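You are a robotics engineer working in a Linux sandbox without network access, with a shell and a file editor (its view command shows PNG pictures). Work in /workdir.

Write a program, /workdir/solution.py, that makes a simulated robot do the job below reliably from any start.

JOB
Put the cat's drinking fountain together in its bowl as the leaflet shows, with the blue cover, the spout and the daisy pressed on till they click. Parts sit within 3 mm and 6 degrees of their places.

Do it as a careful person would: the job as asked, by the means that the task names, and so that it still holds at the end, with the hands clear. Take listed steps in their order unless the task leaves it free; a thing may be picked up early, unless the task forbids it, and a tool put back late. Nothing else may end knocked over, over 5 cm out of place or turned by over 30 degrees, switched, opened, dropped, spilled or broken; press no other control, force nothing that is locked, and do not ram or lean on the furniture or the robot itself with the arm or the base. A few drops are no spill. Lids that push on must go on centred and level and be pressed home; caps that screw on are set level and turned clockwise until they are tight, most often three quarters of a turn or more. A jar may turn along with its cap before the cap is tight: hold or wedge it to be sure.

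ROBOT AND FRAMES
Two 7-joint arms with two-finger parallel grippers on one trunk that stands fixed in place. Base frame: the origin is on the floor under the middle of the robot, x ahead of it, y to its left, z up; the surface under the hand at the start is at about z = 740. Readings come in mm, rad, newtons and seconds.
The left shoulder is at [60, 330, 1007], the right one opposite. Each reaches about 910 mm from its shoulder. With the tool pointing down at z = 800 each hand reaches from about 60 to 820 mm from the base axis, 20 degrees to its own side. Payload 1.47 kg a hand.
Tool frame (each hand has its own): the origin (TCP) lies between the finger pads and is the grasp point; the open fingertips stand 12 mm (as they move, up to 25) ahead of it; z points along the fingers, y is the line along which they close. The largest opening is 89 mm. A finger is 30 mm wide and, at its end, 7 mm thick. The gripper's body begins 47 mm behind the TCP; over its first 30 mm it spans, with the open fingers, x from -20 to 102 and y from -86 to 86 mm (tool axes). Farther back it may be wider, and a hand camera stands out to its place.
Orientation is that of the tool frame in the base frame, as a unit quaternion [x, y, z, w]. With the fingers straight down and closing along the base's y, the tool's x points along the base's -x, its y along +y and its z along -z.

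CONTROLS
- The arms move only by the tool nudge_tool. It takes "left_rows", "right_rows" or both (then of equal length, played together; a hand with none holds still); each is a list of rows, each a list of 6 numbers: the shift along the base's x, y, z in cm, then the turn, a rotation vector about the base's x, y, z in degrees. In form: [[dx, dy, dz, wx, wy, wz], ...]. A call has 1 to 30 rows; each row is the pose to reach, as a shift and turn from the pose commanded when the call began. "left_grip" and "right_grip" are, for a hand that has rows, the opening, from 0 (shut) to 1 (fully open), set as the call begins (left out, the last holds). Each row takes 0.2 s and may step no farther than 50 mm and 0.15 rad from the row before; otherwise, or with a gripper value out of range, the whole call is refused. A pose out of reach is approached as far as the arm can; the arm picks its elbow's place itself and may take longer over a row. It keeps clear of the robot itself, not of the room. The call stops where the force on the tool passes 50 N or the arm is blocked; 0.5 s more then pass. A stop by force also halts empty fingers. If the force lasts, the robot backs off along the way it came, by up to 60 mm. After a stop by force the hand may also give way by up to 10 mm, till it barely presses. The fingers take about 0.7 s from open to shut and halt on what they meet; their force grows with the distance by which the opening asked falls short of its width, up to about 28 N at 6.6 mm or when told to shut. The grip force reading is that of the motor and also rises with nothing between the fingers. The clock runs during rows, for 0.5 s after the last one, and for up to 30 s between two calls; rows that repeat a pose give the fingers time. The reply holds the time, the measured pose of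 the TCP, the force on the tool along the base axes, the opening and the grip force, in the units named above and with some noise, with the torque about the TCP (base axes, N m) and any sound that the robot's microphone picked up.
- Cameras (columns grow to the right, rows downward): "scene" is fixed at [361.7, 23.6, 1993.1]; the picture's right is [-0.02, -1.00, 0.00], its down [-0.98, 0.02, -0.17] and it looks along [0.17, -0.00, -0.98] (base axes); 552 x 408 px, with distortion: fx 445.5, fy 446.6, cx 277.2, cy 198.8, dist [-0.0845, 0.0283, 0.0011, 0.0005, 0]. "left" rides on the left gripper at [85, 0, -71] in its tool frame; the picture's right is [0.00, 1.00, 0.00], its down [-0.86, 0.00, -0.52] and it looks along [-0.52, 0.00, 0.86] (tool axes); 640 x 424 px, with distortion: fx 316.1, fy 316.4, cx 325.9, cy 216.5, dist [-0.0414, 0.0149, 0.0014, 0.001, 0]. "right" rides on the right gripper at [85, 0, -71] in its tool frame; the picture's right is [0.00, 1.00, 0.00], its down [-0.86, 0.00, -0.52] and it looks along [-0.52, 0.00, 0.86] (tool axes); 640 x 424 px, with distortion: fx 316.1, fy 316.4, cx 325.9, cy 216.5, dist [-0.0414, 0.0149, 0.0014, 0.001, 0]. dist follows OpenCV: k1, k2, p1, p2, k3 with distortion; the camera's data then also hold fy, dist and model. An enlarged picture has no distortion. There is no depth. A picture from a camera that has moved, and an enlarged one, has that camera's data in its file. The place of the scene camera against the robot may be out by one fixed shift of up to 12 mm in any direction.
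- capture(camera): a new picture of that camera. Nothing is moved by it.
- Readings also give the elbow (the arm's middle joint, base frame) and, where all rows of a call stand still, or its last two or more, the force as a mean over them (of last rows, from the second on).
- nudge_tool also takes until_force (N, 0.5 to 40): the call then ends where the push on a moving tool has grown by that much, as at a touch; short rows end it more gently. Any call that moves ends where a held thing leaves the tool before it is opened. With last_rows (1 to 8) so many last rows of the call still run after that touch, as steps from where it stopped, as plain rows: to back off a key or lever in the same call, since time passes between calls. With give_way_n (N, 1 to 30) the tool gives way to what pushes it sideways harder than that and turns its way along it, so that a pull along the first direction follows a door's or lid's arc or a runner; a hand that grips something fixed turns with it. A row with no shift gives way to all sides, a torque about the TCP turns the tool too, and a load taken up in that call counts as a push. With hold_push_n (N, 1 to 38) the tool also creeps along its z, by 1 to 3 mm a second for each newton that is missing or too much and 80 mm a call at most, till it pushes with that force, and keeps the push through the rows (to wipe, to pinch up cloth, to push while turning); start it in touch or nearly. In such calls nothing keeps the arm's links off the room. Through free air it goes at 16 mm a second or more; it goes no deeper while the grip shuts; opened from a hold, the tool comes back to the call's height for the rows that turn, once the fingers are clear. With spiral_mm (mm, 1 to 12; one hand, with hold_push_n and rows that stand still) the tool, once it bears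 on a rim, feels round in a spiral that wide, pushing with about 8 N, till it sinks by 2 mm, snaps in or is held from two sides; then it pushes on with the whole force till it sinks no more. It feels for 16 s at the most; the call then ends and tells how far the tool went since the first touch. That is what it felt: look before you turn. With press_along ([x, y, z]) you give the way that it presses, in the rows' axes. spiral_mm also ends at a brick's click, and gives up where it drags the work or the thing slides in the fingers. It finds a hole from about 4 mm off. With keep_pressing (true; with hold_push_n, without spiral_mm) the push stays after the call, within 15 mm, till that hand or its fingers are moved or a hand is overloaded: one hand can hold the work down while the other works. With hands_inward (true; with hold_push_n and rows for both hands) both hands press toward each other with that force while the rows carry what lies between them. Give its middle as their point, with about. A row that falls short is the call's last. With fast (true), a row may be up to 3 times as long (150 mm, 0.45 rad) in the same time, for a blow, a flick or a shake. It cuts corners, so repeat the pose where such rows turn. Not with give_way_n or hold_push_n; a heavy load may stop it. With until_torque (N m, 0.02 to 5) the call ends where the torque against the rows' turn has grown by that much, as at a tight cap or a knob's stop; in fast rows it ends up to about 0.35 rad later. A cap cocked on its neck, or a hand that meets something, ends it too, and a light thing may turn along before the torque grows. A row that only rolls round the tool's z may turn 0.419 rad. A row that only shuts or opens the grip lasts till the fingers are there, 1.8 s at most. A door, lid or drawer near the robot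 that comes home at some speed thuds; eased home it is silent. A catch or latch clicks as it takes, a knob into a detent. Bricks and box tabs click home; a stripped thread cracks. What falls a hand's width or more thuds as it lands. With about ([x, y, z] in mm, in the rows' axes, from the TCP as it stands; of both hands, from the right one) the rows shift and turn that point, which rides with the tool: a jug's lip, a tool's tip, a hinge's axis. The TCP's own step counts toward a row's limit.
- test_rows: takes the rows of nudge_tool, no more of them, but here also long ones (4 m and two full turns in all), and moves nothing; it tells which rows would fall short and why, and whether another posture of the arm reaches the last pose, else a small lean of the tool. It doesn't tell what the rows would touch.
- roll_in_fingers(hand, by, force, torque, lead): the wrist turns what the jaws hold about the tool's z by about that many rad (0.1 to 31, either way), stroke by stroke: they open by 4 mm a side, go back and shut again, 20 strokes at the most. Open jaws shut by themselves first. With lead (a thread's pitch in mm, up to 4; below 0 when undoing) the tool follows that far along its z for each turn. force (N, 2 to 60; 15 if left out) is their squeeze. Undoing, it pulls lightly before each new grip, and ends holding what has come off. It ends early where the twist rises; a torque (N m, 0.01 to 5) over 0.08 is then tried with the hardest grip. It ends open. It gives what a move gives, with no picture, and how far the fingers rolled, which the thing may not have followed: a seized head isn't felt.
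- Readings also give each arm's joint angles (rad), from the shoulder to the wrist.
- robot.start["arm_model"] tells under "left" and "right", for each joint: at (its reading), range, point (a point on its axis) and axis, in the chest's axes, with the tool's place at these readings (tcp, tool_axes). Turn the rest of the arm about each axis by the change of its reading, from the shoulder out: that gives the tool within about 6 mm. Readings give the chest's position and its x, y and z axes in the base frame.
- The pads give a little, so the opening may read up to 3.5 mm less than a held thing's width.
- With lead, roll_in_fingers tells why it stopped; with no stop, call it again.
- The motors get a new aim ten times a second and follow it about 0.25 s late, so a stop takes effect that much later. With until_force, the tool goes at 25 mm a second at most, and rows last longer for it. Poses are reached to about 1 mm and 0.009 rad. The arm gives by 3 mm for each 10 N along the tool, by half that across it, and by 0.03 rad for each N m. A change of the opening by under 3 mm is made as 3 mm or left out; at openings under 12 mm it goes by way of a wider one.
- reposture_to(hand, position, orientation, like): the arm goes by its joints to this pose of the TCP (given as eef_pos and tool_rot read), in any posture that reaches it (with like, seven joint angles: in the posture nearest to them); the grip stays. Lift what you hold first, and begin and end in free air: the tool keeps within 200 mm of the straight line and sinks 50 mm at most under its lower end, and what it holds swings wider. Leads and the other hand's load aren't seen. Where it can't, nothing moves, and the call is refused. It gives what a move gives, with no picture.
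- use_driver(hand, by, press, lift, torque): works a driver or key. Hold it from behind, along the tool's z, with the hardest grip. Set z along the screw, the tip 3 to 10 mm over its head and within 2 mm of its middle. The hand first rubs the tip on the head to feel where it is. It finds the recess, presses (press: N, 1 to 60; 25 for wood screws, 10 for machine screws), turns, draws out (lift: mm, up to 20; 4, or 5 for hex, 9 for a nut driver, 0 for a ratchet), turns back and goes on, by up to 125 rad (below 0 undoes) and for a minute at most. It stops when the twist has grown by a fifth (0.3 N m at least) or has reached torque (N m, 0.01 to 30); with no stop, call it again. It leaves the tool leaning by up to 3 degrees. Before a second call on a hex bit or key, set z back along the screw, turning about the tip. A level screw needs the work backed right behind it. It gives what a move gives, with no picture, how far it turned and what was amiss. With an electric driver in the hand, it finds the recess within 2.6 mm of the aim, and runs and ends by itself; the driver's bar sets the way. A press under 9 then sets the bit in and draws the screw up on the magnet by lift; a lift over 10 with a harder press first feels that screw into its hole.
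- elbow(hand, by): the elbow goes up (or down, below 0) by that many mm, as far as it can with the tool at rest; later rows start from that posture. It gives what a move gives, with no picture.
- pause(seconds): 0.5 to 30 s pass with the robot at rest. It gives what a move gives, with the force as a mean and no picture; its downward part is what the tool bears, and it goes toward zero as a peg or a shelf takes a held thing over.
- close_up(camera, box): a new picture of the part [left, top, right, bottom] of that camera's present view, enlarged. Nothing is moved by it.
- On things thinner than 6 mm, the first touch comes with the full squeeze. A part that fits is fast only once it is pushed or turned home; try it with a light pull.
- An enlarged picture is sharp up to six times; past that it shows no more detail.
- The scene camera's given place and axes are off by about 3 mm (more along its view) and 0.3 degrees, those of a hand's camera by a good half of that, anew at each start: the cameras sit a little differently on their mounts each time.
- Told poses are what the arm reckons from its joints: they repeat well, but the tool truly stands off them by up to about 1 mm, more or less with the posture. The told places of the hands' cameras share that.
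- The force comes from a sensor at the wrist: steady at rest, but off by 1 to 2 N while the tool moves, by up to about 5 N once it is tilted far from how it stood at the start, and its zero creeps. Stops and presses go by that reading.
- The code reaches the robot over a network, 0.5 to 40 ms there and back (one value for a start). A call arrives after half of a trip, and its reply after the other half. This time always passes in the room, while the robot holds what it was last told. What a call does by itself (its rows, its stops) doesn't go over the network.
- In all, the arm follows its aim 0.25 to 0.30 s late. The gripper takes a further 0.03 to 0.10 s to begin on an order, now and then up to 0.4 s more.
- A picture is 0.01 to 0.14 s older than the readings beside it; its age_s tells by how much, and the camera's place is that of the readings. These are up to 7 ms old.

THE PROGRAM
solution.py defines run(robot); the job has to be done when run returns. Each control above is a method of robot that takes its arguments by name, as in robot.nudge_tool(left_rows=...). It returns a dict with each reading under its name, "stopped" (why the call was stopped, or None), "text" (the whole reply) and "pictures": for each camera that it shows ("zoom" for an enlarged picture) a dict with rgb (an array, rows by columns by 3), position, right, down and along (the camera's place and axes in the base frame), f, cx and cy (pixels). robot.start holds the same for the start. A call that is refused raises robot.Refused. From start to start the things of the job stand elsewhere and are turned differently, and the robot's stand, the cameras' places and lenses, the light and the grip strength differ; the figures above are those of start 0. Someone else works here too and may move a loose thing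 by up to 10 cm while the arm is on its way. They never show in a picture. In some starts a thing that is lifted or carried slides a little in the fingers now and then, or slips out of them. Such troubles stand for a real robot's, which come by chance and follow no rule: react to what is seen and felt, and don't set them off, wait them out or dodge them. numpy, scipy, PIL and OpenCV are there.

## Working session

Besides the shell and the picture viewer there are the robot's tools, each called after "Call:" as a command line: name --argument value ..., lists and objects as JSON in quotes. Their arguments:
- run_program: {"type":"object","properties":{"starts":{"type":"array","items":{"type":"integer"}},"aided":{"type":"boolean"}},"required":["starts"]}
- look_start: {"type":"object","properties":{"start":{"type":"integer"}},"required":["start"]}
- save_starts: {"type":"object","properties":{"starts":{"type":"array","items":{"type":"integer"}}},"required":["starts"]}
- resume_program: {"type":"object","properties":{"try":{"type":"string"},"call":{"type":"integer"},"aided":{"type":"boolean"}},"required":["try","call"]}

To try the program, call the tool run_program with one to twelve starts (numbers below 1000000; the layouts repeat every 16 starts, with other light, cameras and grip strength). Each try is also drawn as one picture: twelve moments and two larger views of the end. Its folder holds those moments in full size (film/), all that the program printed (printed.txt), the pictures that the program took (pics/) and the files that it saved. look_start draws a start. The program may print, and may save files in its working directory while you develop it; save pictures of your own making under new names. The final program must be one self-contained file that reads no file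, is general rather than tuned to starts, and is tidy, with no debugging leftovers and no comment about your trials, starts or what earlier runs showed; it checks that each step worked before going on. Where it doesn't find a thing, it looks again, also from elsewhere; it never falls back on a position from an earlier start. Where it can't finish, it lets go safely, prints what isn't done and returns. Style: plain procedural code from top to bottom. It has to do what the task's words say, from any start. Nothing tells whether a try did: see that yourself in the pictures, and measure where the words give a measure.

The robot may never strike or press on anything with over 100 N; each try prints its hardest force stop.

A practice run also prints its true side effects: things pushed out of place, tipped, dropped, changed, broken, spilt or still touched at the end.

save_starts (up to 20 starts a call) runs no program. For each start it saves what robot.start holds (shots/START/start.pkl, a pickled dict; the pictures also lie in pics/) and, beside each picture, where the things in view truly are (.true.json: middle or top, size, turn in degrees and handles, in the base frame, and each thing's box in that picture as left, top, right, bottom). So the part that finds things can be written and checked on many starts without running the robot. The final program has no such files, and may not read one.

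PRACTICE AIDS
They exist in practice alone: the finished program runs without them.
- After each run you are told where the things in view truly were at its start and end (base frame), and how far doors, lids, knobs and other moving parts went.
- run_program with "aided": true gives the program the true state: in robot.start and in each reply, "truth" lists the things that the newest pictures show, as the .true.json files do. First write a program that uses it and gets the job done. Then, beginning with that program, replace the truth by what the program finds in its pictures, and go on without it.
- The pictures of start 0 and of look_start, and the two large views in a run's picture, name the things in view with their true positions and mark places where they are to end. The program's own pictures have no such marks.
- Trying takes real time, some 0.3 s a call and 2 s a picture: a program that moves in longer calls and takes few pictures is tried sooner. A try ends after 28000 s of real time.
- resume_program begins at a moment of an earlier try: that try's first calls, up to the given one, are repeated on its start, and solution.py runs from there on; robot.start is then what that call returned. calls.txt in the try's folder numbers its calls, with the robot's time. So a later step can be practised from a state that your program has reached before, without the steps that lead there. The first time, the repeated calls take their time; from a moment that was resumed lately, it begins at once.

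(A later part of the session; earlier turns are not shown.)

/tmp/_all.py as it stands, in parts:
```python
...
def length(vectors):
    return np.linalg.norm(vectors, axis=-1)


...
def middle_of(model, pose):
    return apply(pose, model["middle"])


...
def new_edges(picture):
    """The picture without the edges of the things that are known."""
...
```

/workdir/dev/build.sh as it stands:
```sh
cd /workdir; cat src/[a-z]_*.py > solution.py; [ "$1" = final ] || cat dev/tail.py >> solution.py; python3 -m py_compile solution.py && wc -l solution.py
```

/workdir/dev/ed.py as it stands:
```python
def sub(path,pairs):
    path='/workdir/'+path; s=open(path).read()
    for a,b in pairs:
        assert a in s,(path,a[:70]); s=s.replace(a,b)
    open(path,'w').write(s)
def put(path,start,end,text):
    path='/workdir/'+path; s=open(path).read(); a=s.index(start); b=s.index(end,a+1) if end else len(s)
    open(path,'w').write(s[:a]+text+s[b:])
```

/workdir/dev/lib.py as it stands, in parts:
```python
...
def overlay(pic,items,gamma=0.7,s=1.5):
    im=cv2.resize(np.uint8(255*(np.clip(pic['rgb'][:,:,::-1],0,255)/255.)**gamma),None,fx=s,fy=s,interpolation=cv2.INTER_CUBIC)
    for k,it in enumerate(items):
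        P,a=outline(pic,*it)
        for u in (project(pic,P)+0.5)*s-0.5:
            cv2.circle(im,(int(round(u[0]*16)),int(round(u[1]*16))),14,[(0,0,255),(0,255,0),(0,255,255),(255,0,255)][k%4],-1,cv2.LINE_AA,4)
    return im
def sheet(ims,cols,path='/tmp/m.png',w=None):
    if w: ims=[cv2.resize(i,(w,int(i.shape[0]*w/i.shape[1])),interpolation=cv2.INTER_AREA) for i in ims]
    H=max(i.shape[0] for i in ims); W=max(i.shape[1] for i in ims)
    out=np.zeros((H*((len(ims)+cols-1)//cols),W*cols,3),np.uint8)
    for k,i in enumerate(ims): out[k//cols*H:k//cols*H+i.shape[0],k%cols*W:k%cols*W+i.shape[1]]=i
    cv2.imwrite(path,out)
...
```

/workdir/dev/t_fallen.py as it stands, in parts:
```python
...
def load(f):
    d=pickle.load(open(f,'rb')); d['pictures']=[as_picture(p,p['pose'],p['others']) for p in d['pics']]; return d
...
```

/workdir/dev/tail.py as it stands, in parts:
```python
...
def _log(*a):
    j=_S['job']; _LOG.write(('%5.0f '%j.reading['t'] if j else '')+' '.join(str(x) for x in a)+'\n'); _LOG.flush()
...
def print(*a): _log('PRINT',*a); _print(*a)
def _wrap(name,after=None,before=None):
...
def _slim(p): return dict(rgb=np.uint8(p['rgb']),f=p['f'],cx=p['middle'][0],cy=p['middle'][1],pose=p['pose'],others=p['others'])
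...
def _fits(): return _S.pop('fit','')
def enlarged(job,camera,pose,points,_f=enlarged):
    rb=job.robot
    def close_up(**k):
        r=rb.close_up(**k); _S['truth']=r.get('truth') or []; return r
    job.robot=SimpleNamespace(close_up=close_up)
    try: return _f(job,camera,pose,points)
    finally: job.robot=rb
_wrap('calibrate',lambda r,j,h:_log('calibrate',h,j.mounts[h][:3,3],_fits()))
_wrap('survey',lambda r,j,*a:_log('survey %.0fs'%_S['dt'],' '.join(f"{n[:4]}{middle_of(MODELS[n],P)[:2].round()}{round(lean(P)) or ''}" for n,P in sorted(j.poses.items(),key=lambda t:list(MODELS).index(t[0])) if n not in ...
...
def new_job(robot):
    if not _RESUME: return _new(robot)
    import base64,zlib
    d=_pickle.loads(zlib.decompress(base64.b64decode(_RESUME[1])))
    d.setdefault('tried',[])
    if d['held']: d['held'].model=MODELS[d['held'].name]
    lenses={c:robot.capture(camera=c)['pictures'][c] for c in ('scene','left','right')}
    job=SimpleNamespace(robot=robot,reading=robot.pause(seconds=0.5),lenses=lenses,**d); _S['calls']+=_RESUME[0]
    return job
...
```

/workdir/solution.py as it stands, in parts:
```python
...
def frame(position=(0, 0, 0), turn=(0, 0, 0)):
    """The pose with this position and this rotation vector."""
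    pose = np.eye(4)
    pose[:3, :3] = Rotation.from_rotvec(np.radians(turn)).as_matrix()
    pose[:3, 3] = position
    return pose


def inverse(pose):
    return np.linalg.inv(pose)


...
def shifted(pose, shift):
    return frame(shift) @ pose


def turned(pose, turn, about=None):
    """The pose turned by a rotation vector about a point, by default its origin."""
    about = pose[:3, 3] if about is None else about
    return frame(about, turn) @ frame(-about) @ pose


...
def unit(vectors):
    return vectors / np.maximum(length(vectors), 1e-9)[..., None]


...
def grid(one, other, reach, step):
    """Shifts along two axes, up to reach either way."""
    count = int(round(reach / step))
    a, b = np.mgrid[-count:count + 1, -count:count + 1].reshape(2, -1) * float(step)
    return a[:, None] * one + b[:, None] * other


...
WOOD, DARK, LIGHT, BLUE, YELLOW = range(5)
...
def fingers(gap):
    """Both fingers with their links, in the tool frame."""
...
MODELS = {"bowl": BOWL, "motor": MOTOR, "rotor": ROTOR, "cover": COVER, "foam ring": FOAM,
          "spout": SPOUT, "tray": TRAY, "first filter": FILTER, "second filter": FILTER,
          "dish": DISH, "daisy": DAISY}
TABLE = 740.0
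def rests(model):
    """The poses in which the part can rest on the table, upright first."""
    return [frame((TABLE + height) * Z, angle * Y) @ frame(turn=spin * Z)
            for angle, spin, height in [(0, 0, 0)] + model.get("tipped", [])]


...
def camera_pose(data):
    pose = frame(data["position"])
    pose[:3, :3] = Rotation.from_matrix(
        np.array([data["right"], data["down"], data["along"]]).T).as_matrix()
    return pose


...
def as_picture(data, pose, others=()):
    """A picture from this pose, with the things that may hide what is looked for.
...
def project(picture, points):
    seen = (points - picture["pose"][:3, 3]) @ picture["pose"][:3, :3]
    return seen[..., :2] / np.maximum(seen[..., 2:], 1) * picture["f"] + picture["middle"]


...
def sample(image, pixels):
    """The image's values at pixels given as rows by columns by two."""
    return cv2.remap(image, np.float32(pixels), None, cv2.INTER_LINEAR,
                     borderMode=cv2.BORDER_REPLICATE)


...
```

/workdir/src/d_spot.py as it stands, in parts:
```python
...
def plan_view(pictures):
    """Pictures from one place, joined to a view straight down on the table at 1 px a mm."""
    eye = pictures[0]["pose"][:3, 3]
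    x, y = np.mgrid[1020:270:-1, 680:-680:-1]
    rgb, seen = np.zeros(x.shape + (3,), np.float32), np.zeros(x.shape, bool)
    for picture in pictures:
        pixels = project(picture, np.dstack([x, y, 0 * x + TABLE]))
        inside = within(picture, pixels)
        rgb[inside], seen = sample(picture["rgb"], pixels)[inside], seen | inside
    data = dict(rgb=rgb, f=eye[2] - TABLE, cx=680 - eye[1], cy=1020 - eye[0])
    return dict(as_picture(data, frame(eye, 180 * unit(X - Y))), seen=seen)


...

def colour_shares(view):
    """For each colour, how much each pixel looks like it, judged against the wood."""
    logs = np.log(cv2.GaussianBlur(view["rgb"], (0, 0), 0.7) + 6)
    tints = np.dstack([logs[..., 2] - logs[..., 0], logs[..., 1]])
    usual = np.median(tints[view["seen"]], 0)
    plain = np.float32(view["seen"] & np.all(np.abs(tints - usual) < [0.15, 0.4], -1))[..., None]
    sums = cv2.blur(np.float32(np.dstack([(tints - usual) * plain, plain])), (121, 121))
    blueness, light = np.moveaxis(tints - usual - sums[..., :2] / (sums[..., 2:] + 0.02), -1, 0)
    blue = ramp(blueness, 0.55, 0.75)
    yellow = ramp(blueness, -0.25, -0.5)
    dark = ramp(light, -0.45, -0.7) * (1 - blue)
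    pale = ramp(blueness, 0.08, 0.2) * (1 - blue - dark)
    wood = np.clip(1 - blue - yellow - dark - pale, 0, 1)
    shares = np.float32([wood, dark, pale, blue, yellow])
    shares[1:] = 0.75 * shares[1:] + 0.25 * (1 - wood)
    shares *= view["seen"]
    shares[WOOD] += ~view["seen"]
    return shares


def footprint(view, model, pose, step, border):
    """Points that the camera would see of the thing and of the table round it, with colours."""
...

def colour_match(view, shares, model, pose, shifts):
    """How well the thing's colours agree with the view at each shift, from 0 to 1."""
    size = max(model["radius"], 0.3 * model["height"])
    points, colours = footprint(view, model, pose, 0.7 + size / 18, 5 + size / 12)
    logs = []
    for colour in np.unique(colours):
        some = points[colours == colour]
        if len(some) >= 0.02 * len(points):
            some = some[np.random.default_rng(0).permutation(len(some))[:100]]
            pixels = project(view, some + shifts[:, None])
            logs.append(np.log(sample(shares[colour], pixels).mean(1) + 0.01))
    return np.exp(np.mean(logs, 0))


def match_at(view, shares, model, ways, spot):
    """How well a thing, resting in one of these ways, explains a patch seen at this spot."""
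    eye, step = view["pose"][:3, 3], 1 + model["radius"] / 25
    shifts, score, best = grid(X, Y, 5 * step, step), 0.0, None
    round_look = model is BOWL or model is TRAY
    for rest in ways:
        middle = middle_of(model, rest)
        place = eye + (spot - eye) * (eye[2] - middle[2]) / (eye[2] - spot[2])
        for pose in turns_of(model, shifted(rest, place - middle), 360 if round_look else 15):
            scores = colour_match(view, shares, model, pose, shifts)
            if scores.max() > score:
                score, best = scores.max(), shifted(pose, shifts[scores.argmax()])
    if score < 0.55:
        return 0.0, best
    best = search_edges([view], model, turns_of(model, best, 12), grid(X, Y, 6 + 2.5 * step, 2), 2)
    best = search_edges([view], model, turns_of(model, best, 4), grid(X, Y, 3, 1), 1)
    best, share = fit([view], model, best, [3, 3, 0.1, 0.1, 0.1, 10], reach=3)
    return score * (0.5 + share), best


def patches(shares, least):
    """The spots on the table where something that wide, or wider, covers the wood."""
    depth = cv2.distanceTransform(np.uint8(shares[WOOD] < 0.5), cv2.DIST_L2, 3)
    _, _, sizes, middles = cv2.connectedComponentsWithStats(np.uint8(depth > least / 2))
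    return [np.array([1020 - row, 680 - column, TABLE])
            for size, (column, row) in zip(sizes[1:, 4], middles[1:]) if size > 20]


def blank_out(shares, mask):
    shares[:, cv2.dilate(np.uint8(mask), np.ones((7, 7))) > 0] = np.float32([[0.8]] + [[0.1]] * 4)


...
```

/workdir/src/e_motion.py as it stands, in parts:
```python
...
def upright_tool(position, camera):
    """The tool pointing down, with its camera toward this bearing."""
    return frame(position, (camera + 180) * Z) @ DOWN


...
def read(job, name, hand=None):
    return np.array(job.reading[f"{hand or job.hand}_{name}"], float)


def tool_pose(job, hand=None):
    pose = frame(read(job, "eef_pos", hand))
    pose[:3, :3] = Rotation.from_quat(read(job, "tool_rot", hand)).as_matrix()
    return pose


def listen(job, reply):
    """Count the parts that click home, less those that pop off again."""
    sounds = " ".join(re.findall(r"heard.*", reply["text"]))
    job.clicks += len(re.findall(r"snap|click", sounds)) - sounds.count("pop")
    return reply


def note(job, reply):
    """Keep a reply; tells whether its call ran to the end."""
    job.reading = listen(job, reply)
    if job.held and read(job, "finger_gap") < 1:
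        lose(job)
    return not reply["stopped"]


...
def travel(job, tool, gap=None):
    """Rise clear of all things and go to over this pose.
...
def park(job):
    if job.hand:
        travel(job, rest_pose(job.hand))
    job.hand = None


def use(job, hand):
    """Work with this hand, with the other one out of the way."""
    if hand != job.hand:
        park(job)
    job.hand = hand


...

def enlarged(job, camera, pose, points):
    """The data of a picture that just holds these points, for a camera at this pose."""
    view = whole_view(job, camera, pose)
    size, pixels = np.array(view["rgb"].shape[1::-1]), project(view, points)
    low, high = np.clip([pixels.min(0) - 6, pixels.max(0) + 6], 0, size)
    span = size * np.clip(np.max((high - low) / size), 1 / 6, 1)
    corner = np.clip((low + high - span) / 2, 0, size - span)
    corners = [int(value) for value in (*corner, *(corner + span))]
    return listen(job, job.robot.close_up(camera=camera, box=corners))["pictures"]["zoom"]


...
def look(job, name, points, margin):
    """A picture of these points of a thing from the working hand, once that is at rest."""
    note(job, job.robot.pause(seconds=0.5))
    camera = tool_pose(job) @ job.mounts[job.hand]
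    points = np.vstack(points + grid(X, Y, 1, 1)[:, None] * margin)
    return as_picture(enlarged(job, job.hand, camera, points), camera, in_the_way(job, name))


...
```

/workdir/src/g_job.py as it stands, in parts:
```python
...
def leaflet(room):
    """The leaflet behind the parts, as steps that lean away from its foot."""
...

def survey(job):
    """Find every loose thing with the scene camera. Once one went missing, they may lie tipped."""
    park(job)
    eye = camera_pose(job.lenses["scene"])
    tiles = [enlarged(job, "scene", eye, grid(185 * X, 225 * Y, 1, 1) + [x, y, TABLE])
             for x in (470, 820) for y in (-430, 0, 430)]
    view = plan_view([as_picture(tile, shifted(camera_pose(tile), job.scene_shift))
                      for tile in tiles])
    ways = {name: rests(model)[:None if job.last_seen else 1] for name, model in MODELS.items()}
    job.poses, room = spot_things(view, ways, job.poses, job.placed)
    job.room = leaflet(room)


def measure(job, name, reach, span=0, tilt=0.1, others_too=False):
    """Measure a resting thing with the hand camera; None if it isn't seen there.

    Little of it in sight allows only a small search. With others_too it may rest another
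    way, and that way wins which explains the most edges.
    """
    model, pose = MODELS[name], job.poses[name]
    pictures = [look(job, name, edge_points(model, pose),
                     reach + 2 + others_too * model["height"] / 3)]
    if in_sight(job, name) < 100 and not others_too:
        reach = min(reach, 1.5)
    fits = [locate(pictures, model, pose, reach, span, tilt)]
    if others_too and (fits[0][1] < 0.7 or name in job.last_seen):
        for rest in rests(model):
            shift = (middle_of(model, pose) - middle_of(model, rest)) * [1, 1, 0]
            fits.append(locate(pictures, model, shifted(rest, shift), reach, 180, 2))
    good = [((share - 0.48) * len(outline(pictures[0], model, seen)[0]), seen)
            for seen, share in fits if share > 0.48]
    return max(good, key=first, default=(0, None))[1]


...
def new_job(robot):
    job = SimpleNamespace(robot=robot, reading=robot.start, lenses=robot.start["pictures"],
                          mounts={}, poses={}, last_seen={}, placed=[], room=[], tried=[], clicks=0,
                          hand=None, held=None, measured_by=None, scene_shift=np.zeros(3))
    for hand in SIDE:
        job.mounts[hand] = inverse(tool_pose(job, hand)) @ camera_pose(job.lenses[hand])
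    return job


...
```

```bash
cd /workdir; mkdir -p keep/src_035 && cp src/*.py keep/src_035/ && python3 - <<'E'
exec(open('dev/ed.py').read())
sub('src/d_spot.py',[
('''    return dict(as_picture(data, frame(eye, 180 * unit(X - Y))), seen=seen)
''','''    view = as_picture(data, frame(eye, 180 * unit(X - Y)))
    return dict(view, seen=seen, shares=colour_shares(rgb, seen))
'''),
('''def colour_shares(view):''','''def colour_shares(rgb, seen):'''),
('cv2.GaussianBlur(view["rgb"], (0, 0), 0.7)','cv2.GaussianBlur(rgb, (0, 0), 0.7)'),
('np.median(tints[view["seen"]], 0)','np.median(tints[seen], 0)'),
('np.float32(view["seen"] & np.all(','np.float32(seen & np.all('),
('''    shares *= view["seen"]
    shares[WOOD] += ~view["seen"]
''','''    shares *= seen
    shares[WOOD] += ~seen
'''),
('def colour_match(view, shares, model, pose, shifts):','def colour_match(view, model, pose, shifts):'),
('sample(shares[colour], pixels)','sample(view["shares"][colour], pixels)'),
('def match_at(view, shares, model, ways, spot):','def match_at(view, model, ways, spot):'),
('colour_match(view, shares, model, pose, shifts)','colour_match(view, model, pose, shifts)'),
('def patches(shares, least):','def patches(view, least):'),
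('np.uint8(shares[WOOD] < 0.5), cv2.DIST_L2','np.uint8(view["shares"][WOOD] < 0.5), cv2.DIST_L2'),
])
put('src/d_spot.py','def blank_out(',None,'''def blank_out(view, mask):
    mask = cv2.dilate(np.uint8(mask), np.ones((7, 7))) > 0
    view["shares"][:, mask] = np.float32([[0.8]] + [[0.1]] * 4)


def tick_off(views, model, pose):
    """Blank out a thing that has been found."""
    for view in views:
        hull = cv2.convexHull(np.int32(project(view, footprint(view, model, pose, 1.5, 0)[0])))
        blank_out(view, cv2.fillConvexPoly(np.zeros(view["seen"].shape, np.uint8), hull, 1))


def surroundings(view):
    """What isn't wood and reaches out of the view: the room, and things that are cut off."""
    other = np.pad((view["shares"][WOOD] < 0.5) | ~view["seen"], 1, constant_values=True)
    other[:, :50] = other[:, -50:] = True
    labels = cv2.connectedComponents(np.uint8(other))[1]
    return labels[1:-1, 1:-1] == labels[0, 0]


def share_out(views, ways, least):
    """Give each patch to the thing that explains it best. Ways tells how each may lie."""
    found, matches = {}, {}
    while len(found) < len(ways):
        spots = [(k, *np.round(spot)) for k, view in enumerate(views)
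                 for spot in patches(view, least)]
        keys = [(name, *spot) for name in ways if name not in found for spot in spots]
        for name, k, *spot in set(keys) - set(matches):
            matches[name, k, *spot] = match_at(views[k], MODELS[name], ways[name], np.array(spot))
        key = max(keys, key=lambda key: matches[key][0], default=None)
        if key is None or matches[key][0] < 0.45:
            break
        found[key[0]] = matches[key][1]
        tick_off(views, MODELS[key[0]], found[key[0]])
    return found


def spot_things(views, ways, earlier, placed):
    """Find these things in plan views, first where they lay earlier; also the room round them."""
    found = {name: pose for name, pose in earlier.items() if name in placed or any(
        colour_match(view, MODELS[name], pose, grid(X, Y, 4, 2)).max() > 0.6 for view in views)}
    for name, pose in found.items():
        tick_off(views, MODELS[name], pose)
    sought = {name: ways[name] for name in ways if name not in found}
    wide = {name: sought.pop(name) for name in list(sought) if MODELS[name]["wide"]}
    found |= share_out(views, wide, 50)
    rooms = [surroundings(view) for view in views]
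    for view, room in zip(views, rooms):
        blank_out(view, room)
    room = np.all(rooms, 0) & np.any([view["seen"] for view in views], 0)
    return found | share_out(views, sought, 4), room
''')
sub('src/e_motion.py',[
('''def enlarged(job, camera, pose, points):''','''def close_up(job, camera, corners):
    reply = job.robot.close_up(camera=camera, box=[int(value) for value in corners])
    return listen(job, reply)["pictures"]["zoom"]


def enlarged(job, camera, pose, points):'''),
('''    corners = [int(value) for value in (*corner, *(corner + span))]
    return listen(job, job.robot.close_up(camera=camera, box=corners))["pictures"]["zoom"]
''','''    return close_up(job, camera, [*corner, *(corner + span)])
'''),
])
put('src/g_job.py','def survey(','def measure(','''def scene_view(job):
    """A plan view from the scene camera, with the arms out of its way."""
    park(job)
    eye = camera_pose(job.lenses["scene"])
    tiles = [enlarged(job, "scene", eye, grid(185 * X, 225 * Y, 1, 1) + [x, y, TABLE])
             for x in (470, 820) for y in (-430, 0, 430)]
    return plan_view([as_picture(tile, shifted(camera_pose(tile), job.scene_shift))
                      for tile in tiles])


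def hand_view(job, hand, eye):
    """A plan view from a hand's camera that swivels about this place, without the fingers."""
    use(job, hand)
    tiles = []
    for tilt in (0, 36):
        tool = turned(upright_tool(eye, 0), -tilt * Y)
        travel(job, shifted(tool, eye - (tool @ job.mounts[hand])[:3, 3]), 88)
        note(job, job.robot.pause(seconds=0.5))
        tiles += [as_picture(close_up(job, hand, [left, 0, left + 384, 254]),
                             tool_pose(job) @ job.mounts[hand]) for left in (0, 256)]
    return plan_view(tiles)


def survey(job):
    """Find every loose thing. Once one went missing, they may lie tipped.

    The scene camera does if it looks down on the table and shows them all. Else the hands look.
    """
    ways = {name: rests(model)[:None if job.last_seen else 1] for name, model in MODELS.items()}
    poses = {}
    if job.scene_fit:
        poses, room = spot_things([scene_view(job)], ways, job.poses, job.placed)
    if len(poses) < len(MODELS):
        job.scene_fit &= bool(job.placed)
        views = [hand_view(job, hand, np.array([x, y * SIDE[hand], 1250]))
                 for hand in SIDE for x, y in ((620, 280), (540, -20))]
        poses, room = spot_things(views, ways, job.poses, job.placed)
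    job.poses, job.room = poses, leaflet(room)


''')
sub('src/g_job.py',[
('''        job.mounts[hand] = inverse(tool_pose(job, hand)) @ camera_pose(job.lenses[hand])
''','''        job.mounts[hand] = inverse(tool_pose(job, hand)) @ camera_pose(job.lenses[hand])
    job.scene_fit = job.lenses["scene"]["along"][2] < -0.85
''')])
sub('dev/tail.py',[
('''def enlarged(job,camera,pose,points,_f=enlarged):
    rb=job.robot
    def close_up(**k):
        r=rb.close_up(**k); _S['truth']=r.get('truth') or []; return r
    job.robot=SimpleNamespace(close_up=close_up)
    try: return _f(job,camera,pose,points)
''','''def close_up(job,camera,corners,_f=close_up):
    rb=job.robot
    def cu(**k):
        r=rb.close_up(**k); _S['truth']=r.get('truth') or []; return r
    job.robot=SimpleNamespace(close_up=cu)
    try: return _f(job,camera,corners)
'''),
("    d.setdefault('tried',[])\n","    d.setdefault('tried',[]); d.setdefault('scene_fit',True)\n"),
("_wrap('calibrate',","""def _pv(r,tiles):
    _S['pv']=_S.get('pv',0)+1; _pickle.dump([_slim(p) for p in tiles],open(f"view{_S['pv']:02d}.pkl",'wb')); _log('  view',_S['pv'],[p['pose'][:3,3] for p in tiles[::2]],_S['job'].hand and _S['job'].reading[_S['job'].hand+'_joint angles'])
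_wrap('plan_view',_pv)
_wrap('calibrate',"""),
])
E
cat > dev/x4.py <<'E'
def assemble(job):
    _S['job']=job
    scene_view(job)
    views = [hand_view(job, hand, np.array([x, y * SIDE[hand], 1250])) for hand in SIDE for x, y in ((620, 280), (540, -20))]
E
cat dev/build.sh; sh dev/build.sh; cat dev/x4.py >> solution.py; python3 -c "import ast;ast.parse(open('solution.py').read())"
```

```text
cd /workdir; cat src/[a-z]_*.py > solution.py; [ "$1" = final ] || cat dev/tail.py >> solution.py; python3 -m py_compile solution.py && wc -l solution.py
1841 solution.py
```

Call:
run_program --starts '[2002,3056]' --aided true

```text
start 2002: the program ran to its end; ended at 70 s after 51 calls; force stops 0; side effects: none; picture: runs/040_start2002/film.png
truly, at the start (base frame, mm): cordless pump motor middle [478.0, -19.0, 756.0], turned -91.0 degrees; pump rotor middle [800.0, 94.0, 753.0], turned -105.0 degrees; foam ring middle [486.0, -134.0, 749.0], turned 83.0 degrees; filter tray middle [795.0, 249.0, 753.0], turned -12.0 degrees; carbon filter middle [534.0, 219.0, 752.0], turned -46.0 degrees; carbon filter middle [398.0, -314.0, 752.0], turned -95.0 degrees; drinking dish middle [701.0, -494.0, 748.0], turned -106.0 degrees; rotor cover middle [769.0, 14.0, 753.0], turned -177.0 degrees; riser spout middle [540.0, -222.0, 779.0], turned -115.0 degrees; plastic daisy middle [619.0, -284.0, 754.0], turned 73.0 degrees; fountain bowl middle [630.0, -50.0, 785.0], turned -90.0 degrees
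truly, at the end (base frame, mm): cordless pump motor middle [478.0, -19.0, 756.0], turned -91.0 degrees; pump rotor middle [800.0, 94.0, 753.0], turned -105.0 degrees; foam ring middle [486.0, -134.0, 749.0], turned 83.0 degrees; filter tray middle [795.0, 249.0, 753.0], turned -12.0 degrees; carbon filter middle [534.0, 219.0, 752.0], turned -46.0 degrees; carbon filter middle [398.0, -314.0, 752.0], turned -95.0 degrees; drinking dish middle [701.0, -494.0, 748.0], turned -106.0 degrees; rotor cover middle [769.0, 14.0, 753.0], turned -177.0 degrees; riser spout middle [540.0, -222.0, 779.0], turned -115.0 degrees; plastic daisy middle [619.0, -284.0, 754.0], turned 73.0 degrees
Not done: the bowl is not in place; the motor is not in place; the rotor is not in place; the cover is not in place; the foam ring is not in place; the spout is not in place; the tray is not in place; the first filter is not in place; the second filter is not in place; the dish is not in place; the daisy is not in place.

start 3056: the program ran to its end; ended at 68 s after 51 calls; force stops 0; side effects: none; picture: runs/040_start3056/film.png
truly, at the start (base frame, mm): cordless pump motor middle [555.0, 206.0, 756.0], turned 174.0 degrees; pump rotor middle [425.0, -96.0, 753.0], turned -178.0 degrees; foam ring middle [462.0, 99.0, 749.0], turned -107.0 degrees; filter tray middle [768.0, 250.0, 753.0], turned 12.0 degrees; carbon filter middle [575.0, 386.0, 752.0], turned 163.0 degrees; carbon filter middle [486.0, -357.0, 752.0], turned -124.0 degrees; drinking dish middle [839.0, -380.0, 748.0], turned 30.0 degrees; rotor cover middle [490.0, -96.0, 753.0], turned 33.0 degrees; riser spout middle [569.0, -146.0, 779.0], turned -101.0 degrees; plastic daisy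 middle [836.0, -29.0, 754.0], turned 122.0 degrees; fountain bowl middle [630.0, 0.0, 785.0], turned -90.0 degrees
truly, at the end (base frame, mm): cordless pump motor middle [555.0, 206.0, 756.0], turned 174.0 degrees; pump rotor middle [425.0, -96.0, 753.0], turned -178.0 degrees; foam ring middle [462.0, 99.0, 749.0], turned -107.0 degrees; filter tray middle [768.0, 250.0, 753.0], turned 12.0 degrees; carbon filter middle [575.0, 386.0, 752.0], turned 163.0 degrees; carbon filter middle [486.0, -357.0, 752.0], turned -124.0 degrees; drinking dish middle [839.0, -380.0, 748.0], turned 30.0 degrees; rotor cover middle [490.0, -96.0, 753.0], turned 33.0 degrees; riser spout middle [569.0, -146.0, 779.0], turned -101.0 degrees; plastic daisy middle [836.0, -29.0, 754.0], turned 122.0 degrees
Not done: the bowl is not in place; the motor is not in place; the rotor is not in place; the cover is not in place; the foam ring is not in place; the spout is not in place; the tray is not in place; the first filter is not in place; the second filter is not in place; the dish is not in place; the daisy is not in place.
```

```bash
cd /workdir; cat runs/040_start2002/log.txt | cut -c1-260 | head -20; cat > dev/t_sv.py <<'E'
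exec(open('/workdir/dev/lib.py').read())
import time
NAMES={'bowl':'fountain bowl','dish':'drinking dish','tray':'filter tray','first filter':'carbon filter','second filter':'carbon filter','daisy':'plastic daisy','foam ring':'foam ring','motor':'cordless pump motor','cover':'rotor cover','spout':'riser spout','rotor':'pump rotor'}
def view_of(R,k):
    return plan_view([as_picture(p,p['pose']) for p in pickle.load(open(f'/workdir/runs/{R}/view{k:02d}.pkl','rb'))])
def truth(R):
    n=int(R.split('start')[-1])%16; T=[]
    for c in ('scene','left','right'):
        for t in json.load(open(f'/workdir/shots/{n}/pics/000_{c}.true.json'))['things']:
            if not any(t['centre']==u['centre'] for u in T): T.append(t)
    return T
PAL=np.array([[80,140,190],[0,0,0],[255,255,255],[255,80,0],[0,255,255]],float)
_ma=match_at; LOG=[]
def match_at(view,model,ways,spot):
    r=_ma(view,model,ways,spot); LOG.append((r[0],model,r[1])); return r
if __name__=='__main__':
    ks=[int(k) for k in sys.argv[1].split(',')]
    for R in sys.argv[2:]:
        t0=time.time(); vs=[view_of(R,k) for k in ks]; cls=[np.uint8(PAL[v['shares'].argmax(0)]*(0.3+0.7*v['seen'][...,None])) for v in vs]; LOG.clear()
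        poses,room=spot_things(vs,{n:rests(m)[:1] for n,m in MODELS.items()},{},[])
        T=truth(R); out=[]
        for n,m in MODELS.items():
            if n not in poses: out.append(n.upper()+' MISSING'); continue
            c=middle_of(m,poses[n]); ts=[t for t in T if t['name']==NAMES[n]]
            d=min(length(c[:2]-t['centre'][:2]) for t in ts) if ts else -1
            good=max(s for s,mm,P in LOG if P is poses[n])
            bad=max([0]+[s for s,mm,P in LOG if mm is m and s and min(length(middle_of(m,P)[:2]-t['centre'][:2]) for t in ts)>25]) if ts else 0
            out.append(f'{n[:4]} {d:.0f} {good:.2f}/{bad:.2f}')
        L=leaflet(room)
        print(R,'%.0fs'%(time.time()-t0),' '.join(out),'| leaflet',L and (L[0][1][:2,3],L[0][0]['solids'][0,3]),flush=True)
    ims=[]
    for v,c in zip(vs,cls): ims+=[overlay(v,[(MODELS[n],P) for n,P in poses.items()],s=1,gamma=1),c]
    ims.append(np.uint8(room[...,None]*[255,255,255]))
    sheet(ims,2,w=680 if len(ks)>1 else 800)
E
python3 dev/t_sv.py 2,3,4,5 040_start2002 040_start3056
```

```text
    6 calibrate left [ 84.7   1.9 -70.6] #1 q 1.00 n 260 
   17 calibrate right [ 84.9   0.3 -68.7] #2 q 1.00 n 260 
   23   view 1 [array([  13.1, 1039. , 1364.2]), array([  13.1, 1039. , 1364.2]), array([  13.1, 1039. , 1364.2])] None
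   33   view 2 [array([ 620. ,  280.5, 1249.3]), array([ 619.5,  279.6, 1250. ])] [0.106, -0.253, 0.002, 2.059, -0.098, 0.714, 0.161]
   41   view 3 [array([ 539.8,  -20.2, 1251.1]), array([ 540.2,  -20.4, 1249.5])] [0.415, -0.03, 0.377, 1.772, -0.504, 0.991, 0.983]
   56   view 4 [array([ 619.1, -279.8, 1250.4]), array([ 620.7, -279.9, 1250. ])] [0.106, -0.251, 0.007, 2.051, -0.099, 0.726, 0.169]
   64   view 5 [array([ 540.2,   20.2, 1249.8]), array([ 540.2,   20.1, 1250.3])] [0.424, -0.024, 0.379, 1.759, -0.513, 1.009, 0.997]
   70 PRINT Not done: the bowl is not in place; the motor is not in place; the rotor is not in place; the cover is not in place; the foam ring is not in place; the spout is not in place; the tray is not in place; the first filter is not in place; the second fi
   70 END [] 0 
   70   true cordless pump motor [478.0, -19.0, 756.0] -91.0 0 [740.0, 773.0]
   70   true pump rotor [800.0, 94.0, 753.0] -105.0 0 [740.0, 766.0]
   70   true foam ring [486.0, -134.0, 749.0] 83.0 0 [740.0, 758.0]
   70   true filter tray [795.0, 249.0, 753.0] -12.0 0 [740.0, 766.0]
   70   true carbon filter [534.0, 219.0, 752.0] -46.0 0 [740.0, 764.0]
   70   true carbon filter [398.0, -314.0, 752.0] -95.0 0 [740.0, 764.0]
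   70   true drinking dish [701.0, -494.0, 748.0] -106.0 0 [740.0, 756.0]
   70   true rotor cover [769.0, 14.0, 753.0] -177.0 0 [740.0, 767.0]
   70   true riser spout [540.0, -222.0, 779.0] -115.0 0 [740.0, 818.0]
   70   true plastic daisy [619.0, -284.0, 754.0] 73.0 0 [740.0, 768.0]
040_start2002 18s bowl 1 1.24/0.00 moto 1 1.02/0.71 roto 2 1.33/0.50 cove 1 1.13/0.44 foam 1 1.16/0.73 spou 2 1.20/0.58 tray 1 1.32/0.62 firs 1 1.29/0.47 seco 2 1.28/0.47 dish 1 1.28/0.86 dais 1 1.39/0.00 | leaflet (array([ 865. , -165.5]), np.float64(223.5))
040_start3056 15s bowl 0 1.22/0.00 moto 0 1.03/0.80 roto 2 1.26/0.50 cove 0 1.08/0.47 foam 1 1.12/0.69 spou 1 1.08/0.50 tray 1 1.22/0.60 firs 0 1.36/0.00 seco 1 1.22/0.00 dish 1 1.26/0.77 dais 0 1.35/0.00 | leaflet (array([909.,   2.]), np.float64(212.0))
```

View /tmp/m.png

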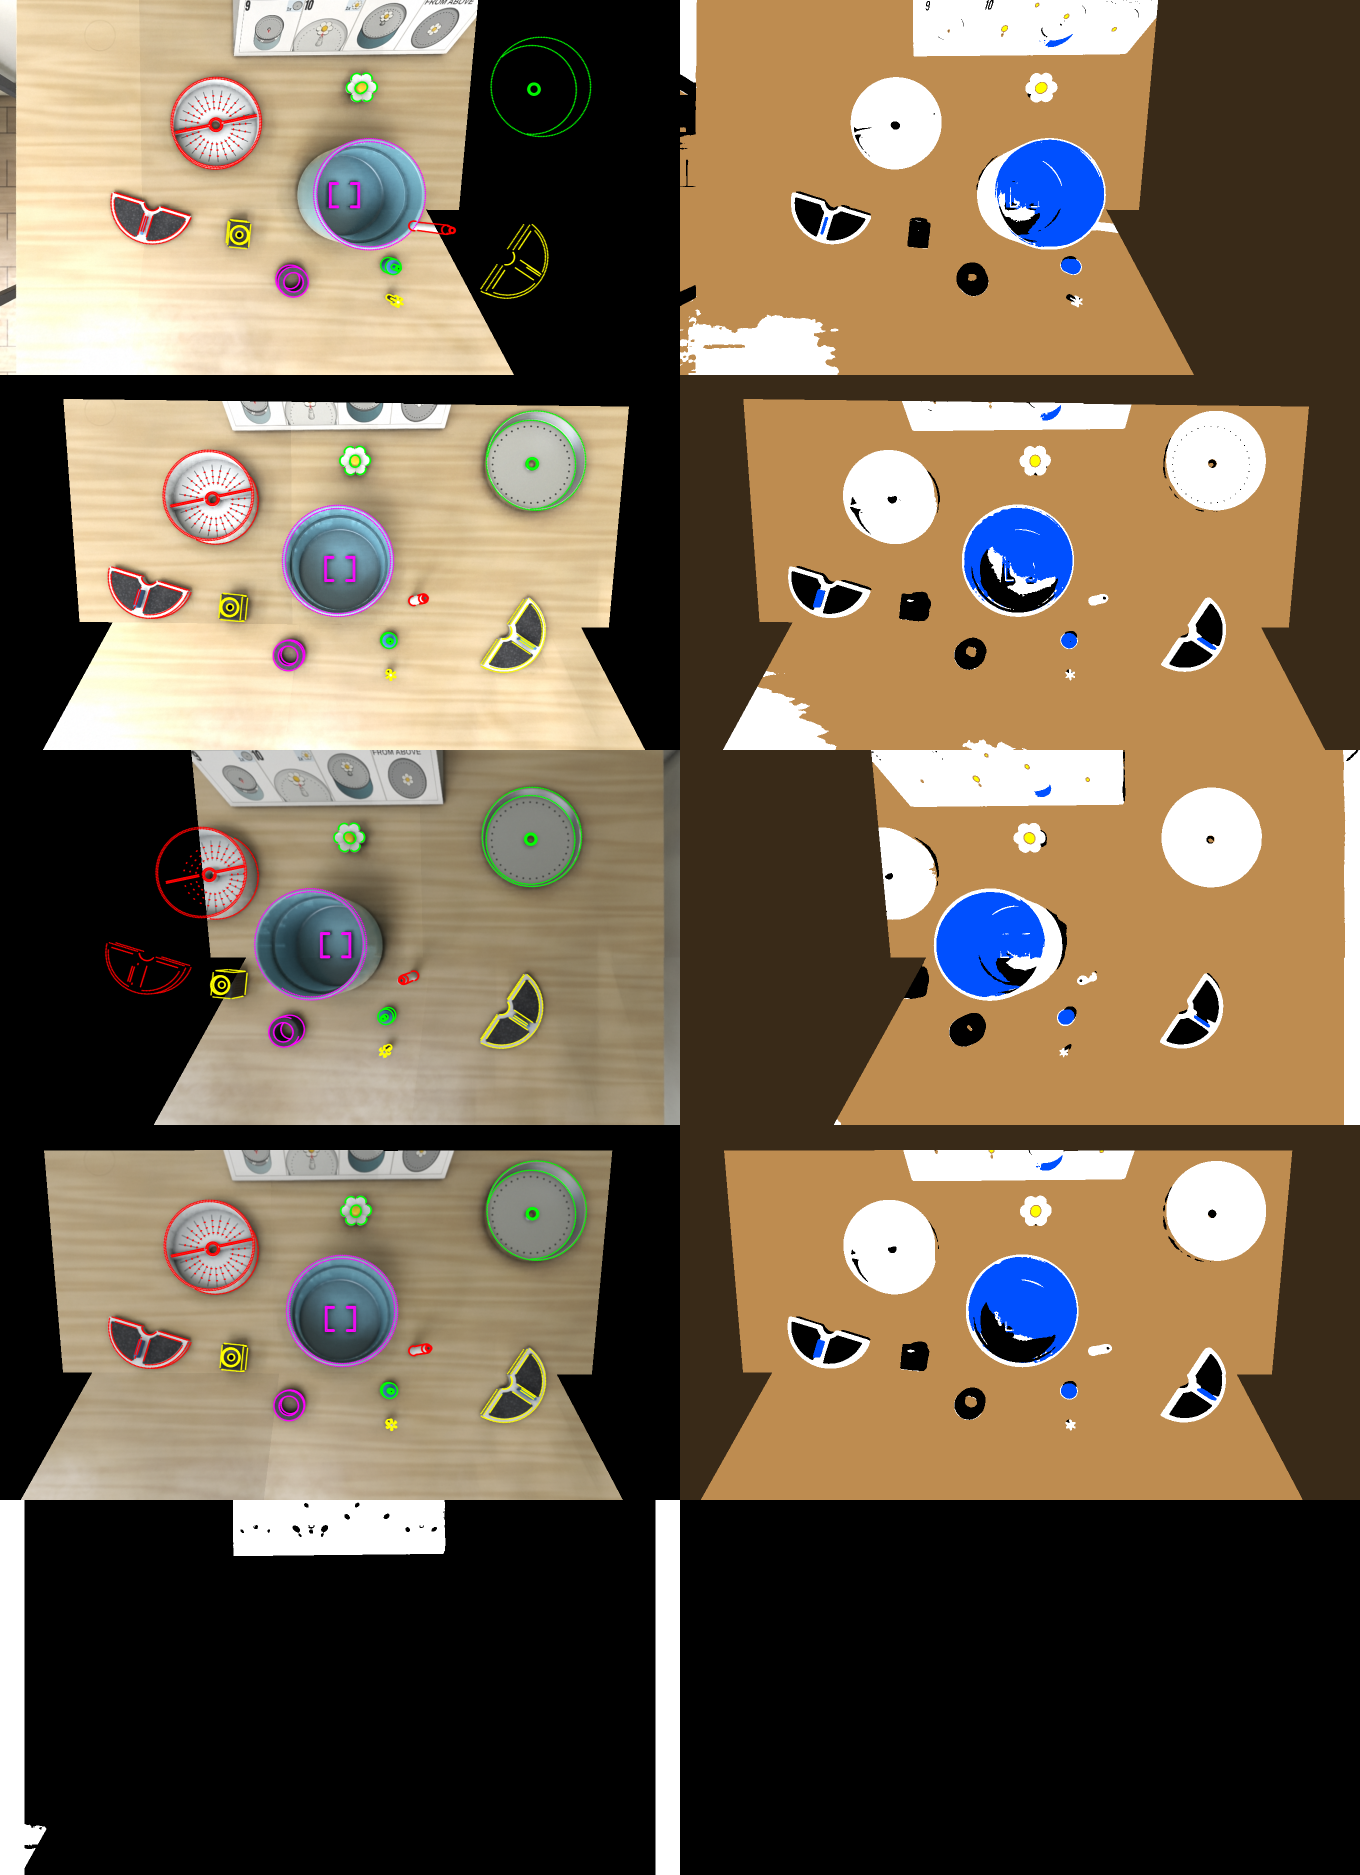

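```bash
cd /workdir; ls runs/036_start2002/fallen*.pkl | head -20; grep -n "fallen" runs/036_start2002/log.txt | cut -c1-170 | head -20; cat dev/t_fallen.py; python3 - <<'E'
exec(open('dev/lib.py').read())
fs=sorted(glob.glob('runs/036_start2002/fallen*.pkl'))
ims=[]
for f in (fs[0],):
    n=int(f[-7:-4])
    ims+=[cv2.imread(f'runs/036_start2002/ov/{k:03d}.jpg') for k in (n,n+1)]
    d=pickle.load(open(f,'rb'))
    for p in d['pics']:
        pic=as_picture(p,p['pose'],p['others']); ne=new_edges(pic)
        ims.append(cv2.cvtColor(np.uint8(255*np.clip(length(ne['fields'][0]),0,1)),cv2.COLOR_GRAY2BGR))
sheet(ims,2)
E
```

```text
runs/036_start2002/fallen004.pkl
runs/036_start2002/fallen011.pkl
runs/036_start2002/fallen018.pkl
runs/036_start2002/fallen025.pkl
runs/036_start2002/fallen032.pkl
runs/036_start2002/fallen039.pkl
runs/036_start2002/fallen078.pkl
runs/036_start2002/fallen080.pkl
runs/036_start2002/fallen082.pkl
runs/036_start2002/fallen084.pkl
runs/036_start2002/fallen086.pkl
runs/036_start2002/fallen088.pkl
runs/036_start2002/fallen090.pkl
runs/036_start2002/fallen092.pkl
runs/036_start2002/fallen094.pkl
runs/036_start2002/fallen096.pkl
runs/036_start2002/fallen098.pkl
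runs/036_start2002/fallen100.pkl
runs/036_start2002/fallen106.pkl
runs/036_start2002/fallen108.pkl
8:   52   fallen 143s motor round [631.1 -49.5 800. ] #4 q 0.56 n 169 #5 q 0.56 n 226  [586.2 -65.6 799.8] yaw 130.2 lean 56.6 | true d [ 94.  -51.4] z 740.0 yaw -91.0 ti
14:  112   fallen 126s motor round [572.  -70.4 800. ] #11 q 0.61 n 230 #12 q 0.61 n 185  [587.7 -72.9 804.9] yaw 126.9 lean 68.3 | true d [ 94.9 -61.7] z 740.0 yaw -91.0
20:  170   fallen 151s motor round [572.9 -80.7 800. ] #18 q 0.59 n 190 #19 q 0.59 n 250  [587.  -70.6 807.7] yaw -15.7 lean 69.5 | true d [ 93.9 -59. ] z 740.0 yaw -91.0
26:  225   fallen 155s motor round [571.9 -78.  800. ] #25 q 0.61 n 227 #26 q 0.61 n 183  [587.  -71.8 805.1] yaw 125.3 lean 69.4 | true d [ 93.9 -60.4] z 740.0 yaw -91.0
32:  283   fallen 142s motor round [571.9 -79.4 800. ] #32 q 0.60 n 186 #33 q 0.60 n 244  [586.  -69.3 805.6] yaw 109.6 lean 69.5 | true d [ 92.7 -57.4] z 740.0 yaw -91.0
38:  351   fallen 147s motor round [570.7 -76.4 800. ] #39 q 0.59 n 126 #40 q 0.59 n 89  [490.5  -5.8 779.5] yaw -55.8 lean 121.5 | true d [ 4.7 -0.1] z 740.0 yaw -91.0 t
75:  569   fallen 19s cover round [770.5  15.9 755. ] #78 q 0.28 n 221 #79 q 0.28 n 146  [710.7 -49.4 833.8] yaw 91.1 lean 96.9 | true d [-45.4 -67.1] z 740.0 yaw -177.0 
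76:  602   fallen 20s cover round [630.3 -50.4 800. ] #80 q 0.40 n 86 #81 q 0.40 n 111  [566.1 -45.5 778. ] yaw 4.1 lean 57.6 | true d [-214.3  -59. ] z 740.0 yaw -177.0 
77:  634   fallen 19s cover round [760.  85. 755.] #82 q 0.27 n 165 #83 q 0.27 n 142  [845.4 145.9 763.9] yaw 28.8 lean 81.9 | true d [ 68.6 142.7] z 740.0 yaw -177.0 til
78:  673   fallen 19s cover round [760. -85. 755.] #84 q 0.29 n 57 #85 q 0.29 n 177  [734.1  -8.5 836.1] yaw -45.2 lean 80.7 | true d [-46.2 -29.5] z 740.0 yaw -177.0 til
79:  704   fallen 18s cover round [590.  85. 755.] #86 q 0.20 n 70 #87 q 0.20 n 209  [528.5  11.1 754.6] yaw 39.7 lean 77.2 | true d [-229.1   -9.5] z 740.0 yaw -177.0 ti
80:  735   fallen 18s cover round [590. -85. 800.] #88 q 0.39 n 120 #89 q 0.39 n 130  [583.1 -83.2 788.5] yaw -26.3 lean 70.6 | true d [-195.2 -105.9] z 740.0 yaw -177.0 
81:  773   fallen 17s cover round [760. 255. 755.] #90 q 0.38 n 218 #91 q 0.38 n 195  [835.3 277.7 762. ] yaw 22.5 lean 100.0 | true d [ 70.9 251.2] z 740.0 yaw -177.0 ti
82:  808   fallen 16s cover round [ 760. -255.  755.] #92 q 0.40 n 113 #93 q 0.40 n 51  [ 779.3 -261.2  909.6] yaw 105.7 lean 169.3 | true d [  11.9 -277.1] z 740.0 yaw -
83:  842   fallen 16s cover round [590. 255. 755.] #94 q 0.35 n 211 #95 q 0.35 n 204  [568.2 237.  763.2] yaw 102.2 lean 102.0 | true d [-188.   219.5] z 740.0 yaw -177.0
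84:  874   fallen 17s cover round [ 590. -255.  755.] #96 q 0.28 n 304 #97 q 0.28 n 248  [ 496.2 -238.9  747.5] yaw -3.4 lean 30.1 | true d [-266.5 -250.5] z 740.0 yaw -1
85:  902   fallen 16s cover round [420.  85. 755.] #98 q 0.11 n 226 #99 q 0.11 n 176  [505.2 183.4 771.9] yaw -4.2 lean 101.6 | true d [-264.8  156.2] z 740.0 yaw -177.0 
86:  932   fallen 16s cover round [420. -85. 755.] #100 q 0.56 n 140 #101 q 0.56 n 99  [ 487.4 -127.9  764.3] yaw 73.5 lean 144.4 | true d [-277.4 -148.6] z 740.0 yaw -17
95:  990   fallen 16s cover round [766.5  21.4 755. ] #106 q 0.25 n 168 #107 q 0.25 n 15  [708.7   8.5 853.8] yaw -27.3 lean 92.9 | true d [-66.2 -17.6] z 740.0 yaw -177.
96: 1020   fallen 18s cover round [630.3 -50.4 800. ] #108 q 0.38 n 102 #109 q 0.38 n 115  [567.6 -50.5 781.1] yaw 3.9 lean 57.2 | true d [-212.8  -64.7] z 740.0 yaw -177
exec(open('/workdir/dev/lib.py').read())
import time
def load(f):
    d=pickle.load(open(f,'rb')); d['pictures']=[as_picture(p,p['pose'],p['others']) for p in d['pics']]; return d
if __name__=='__main__':
    d=load(sys.argv[1]); ims=[]
    for n in sys.argv[2:] or [d['name']]:
        n=[m for m in MODELS if m.startswith(n)][0]; t=time.time(); P,q=locate_fallen(d['pictures'],MODELS[n],d['place'],d['things'])
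        print(n,'%.2f'%q,middle_of(MODELS[n],P),'lean %.0f'%lean(P),[len(outline(p,MODELS[n],P)[0]) for p in d['pictures']],'%.0fs'%(time.time()-t),flush=True)
        ims+=[label(overlay(p,[(MODELS[n],P)],s=1),'%s %.2f'%(n,q)) for p in d['pictures']]
    sheet(ims,min(4,len(ims)),w=400 if len(ims)>2 else 700)
```

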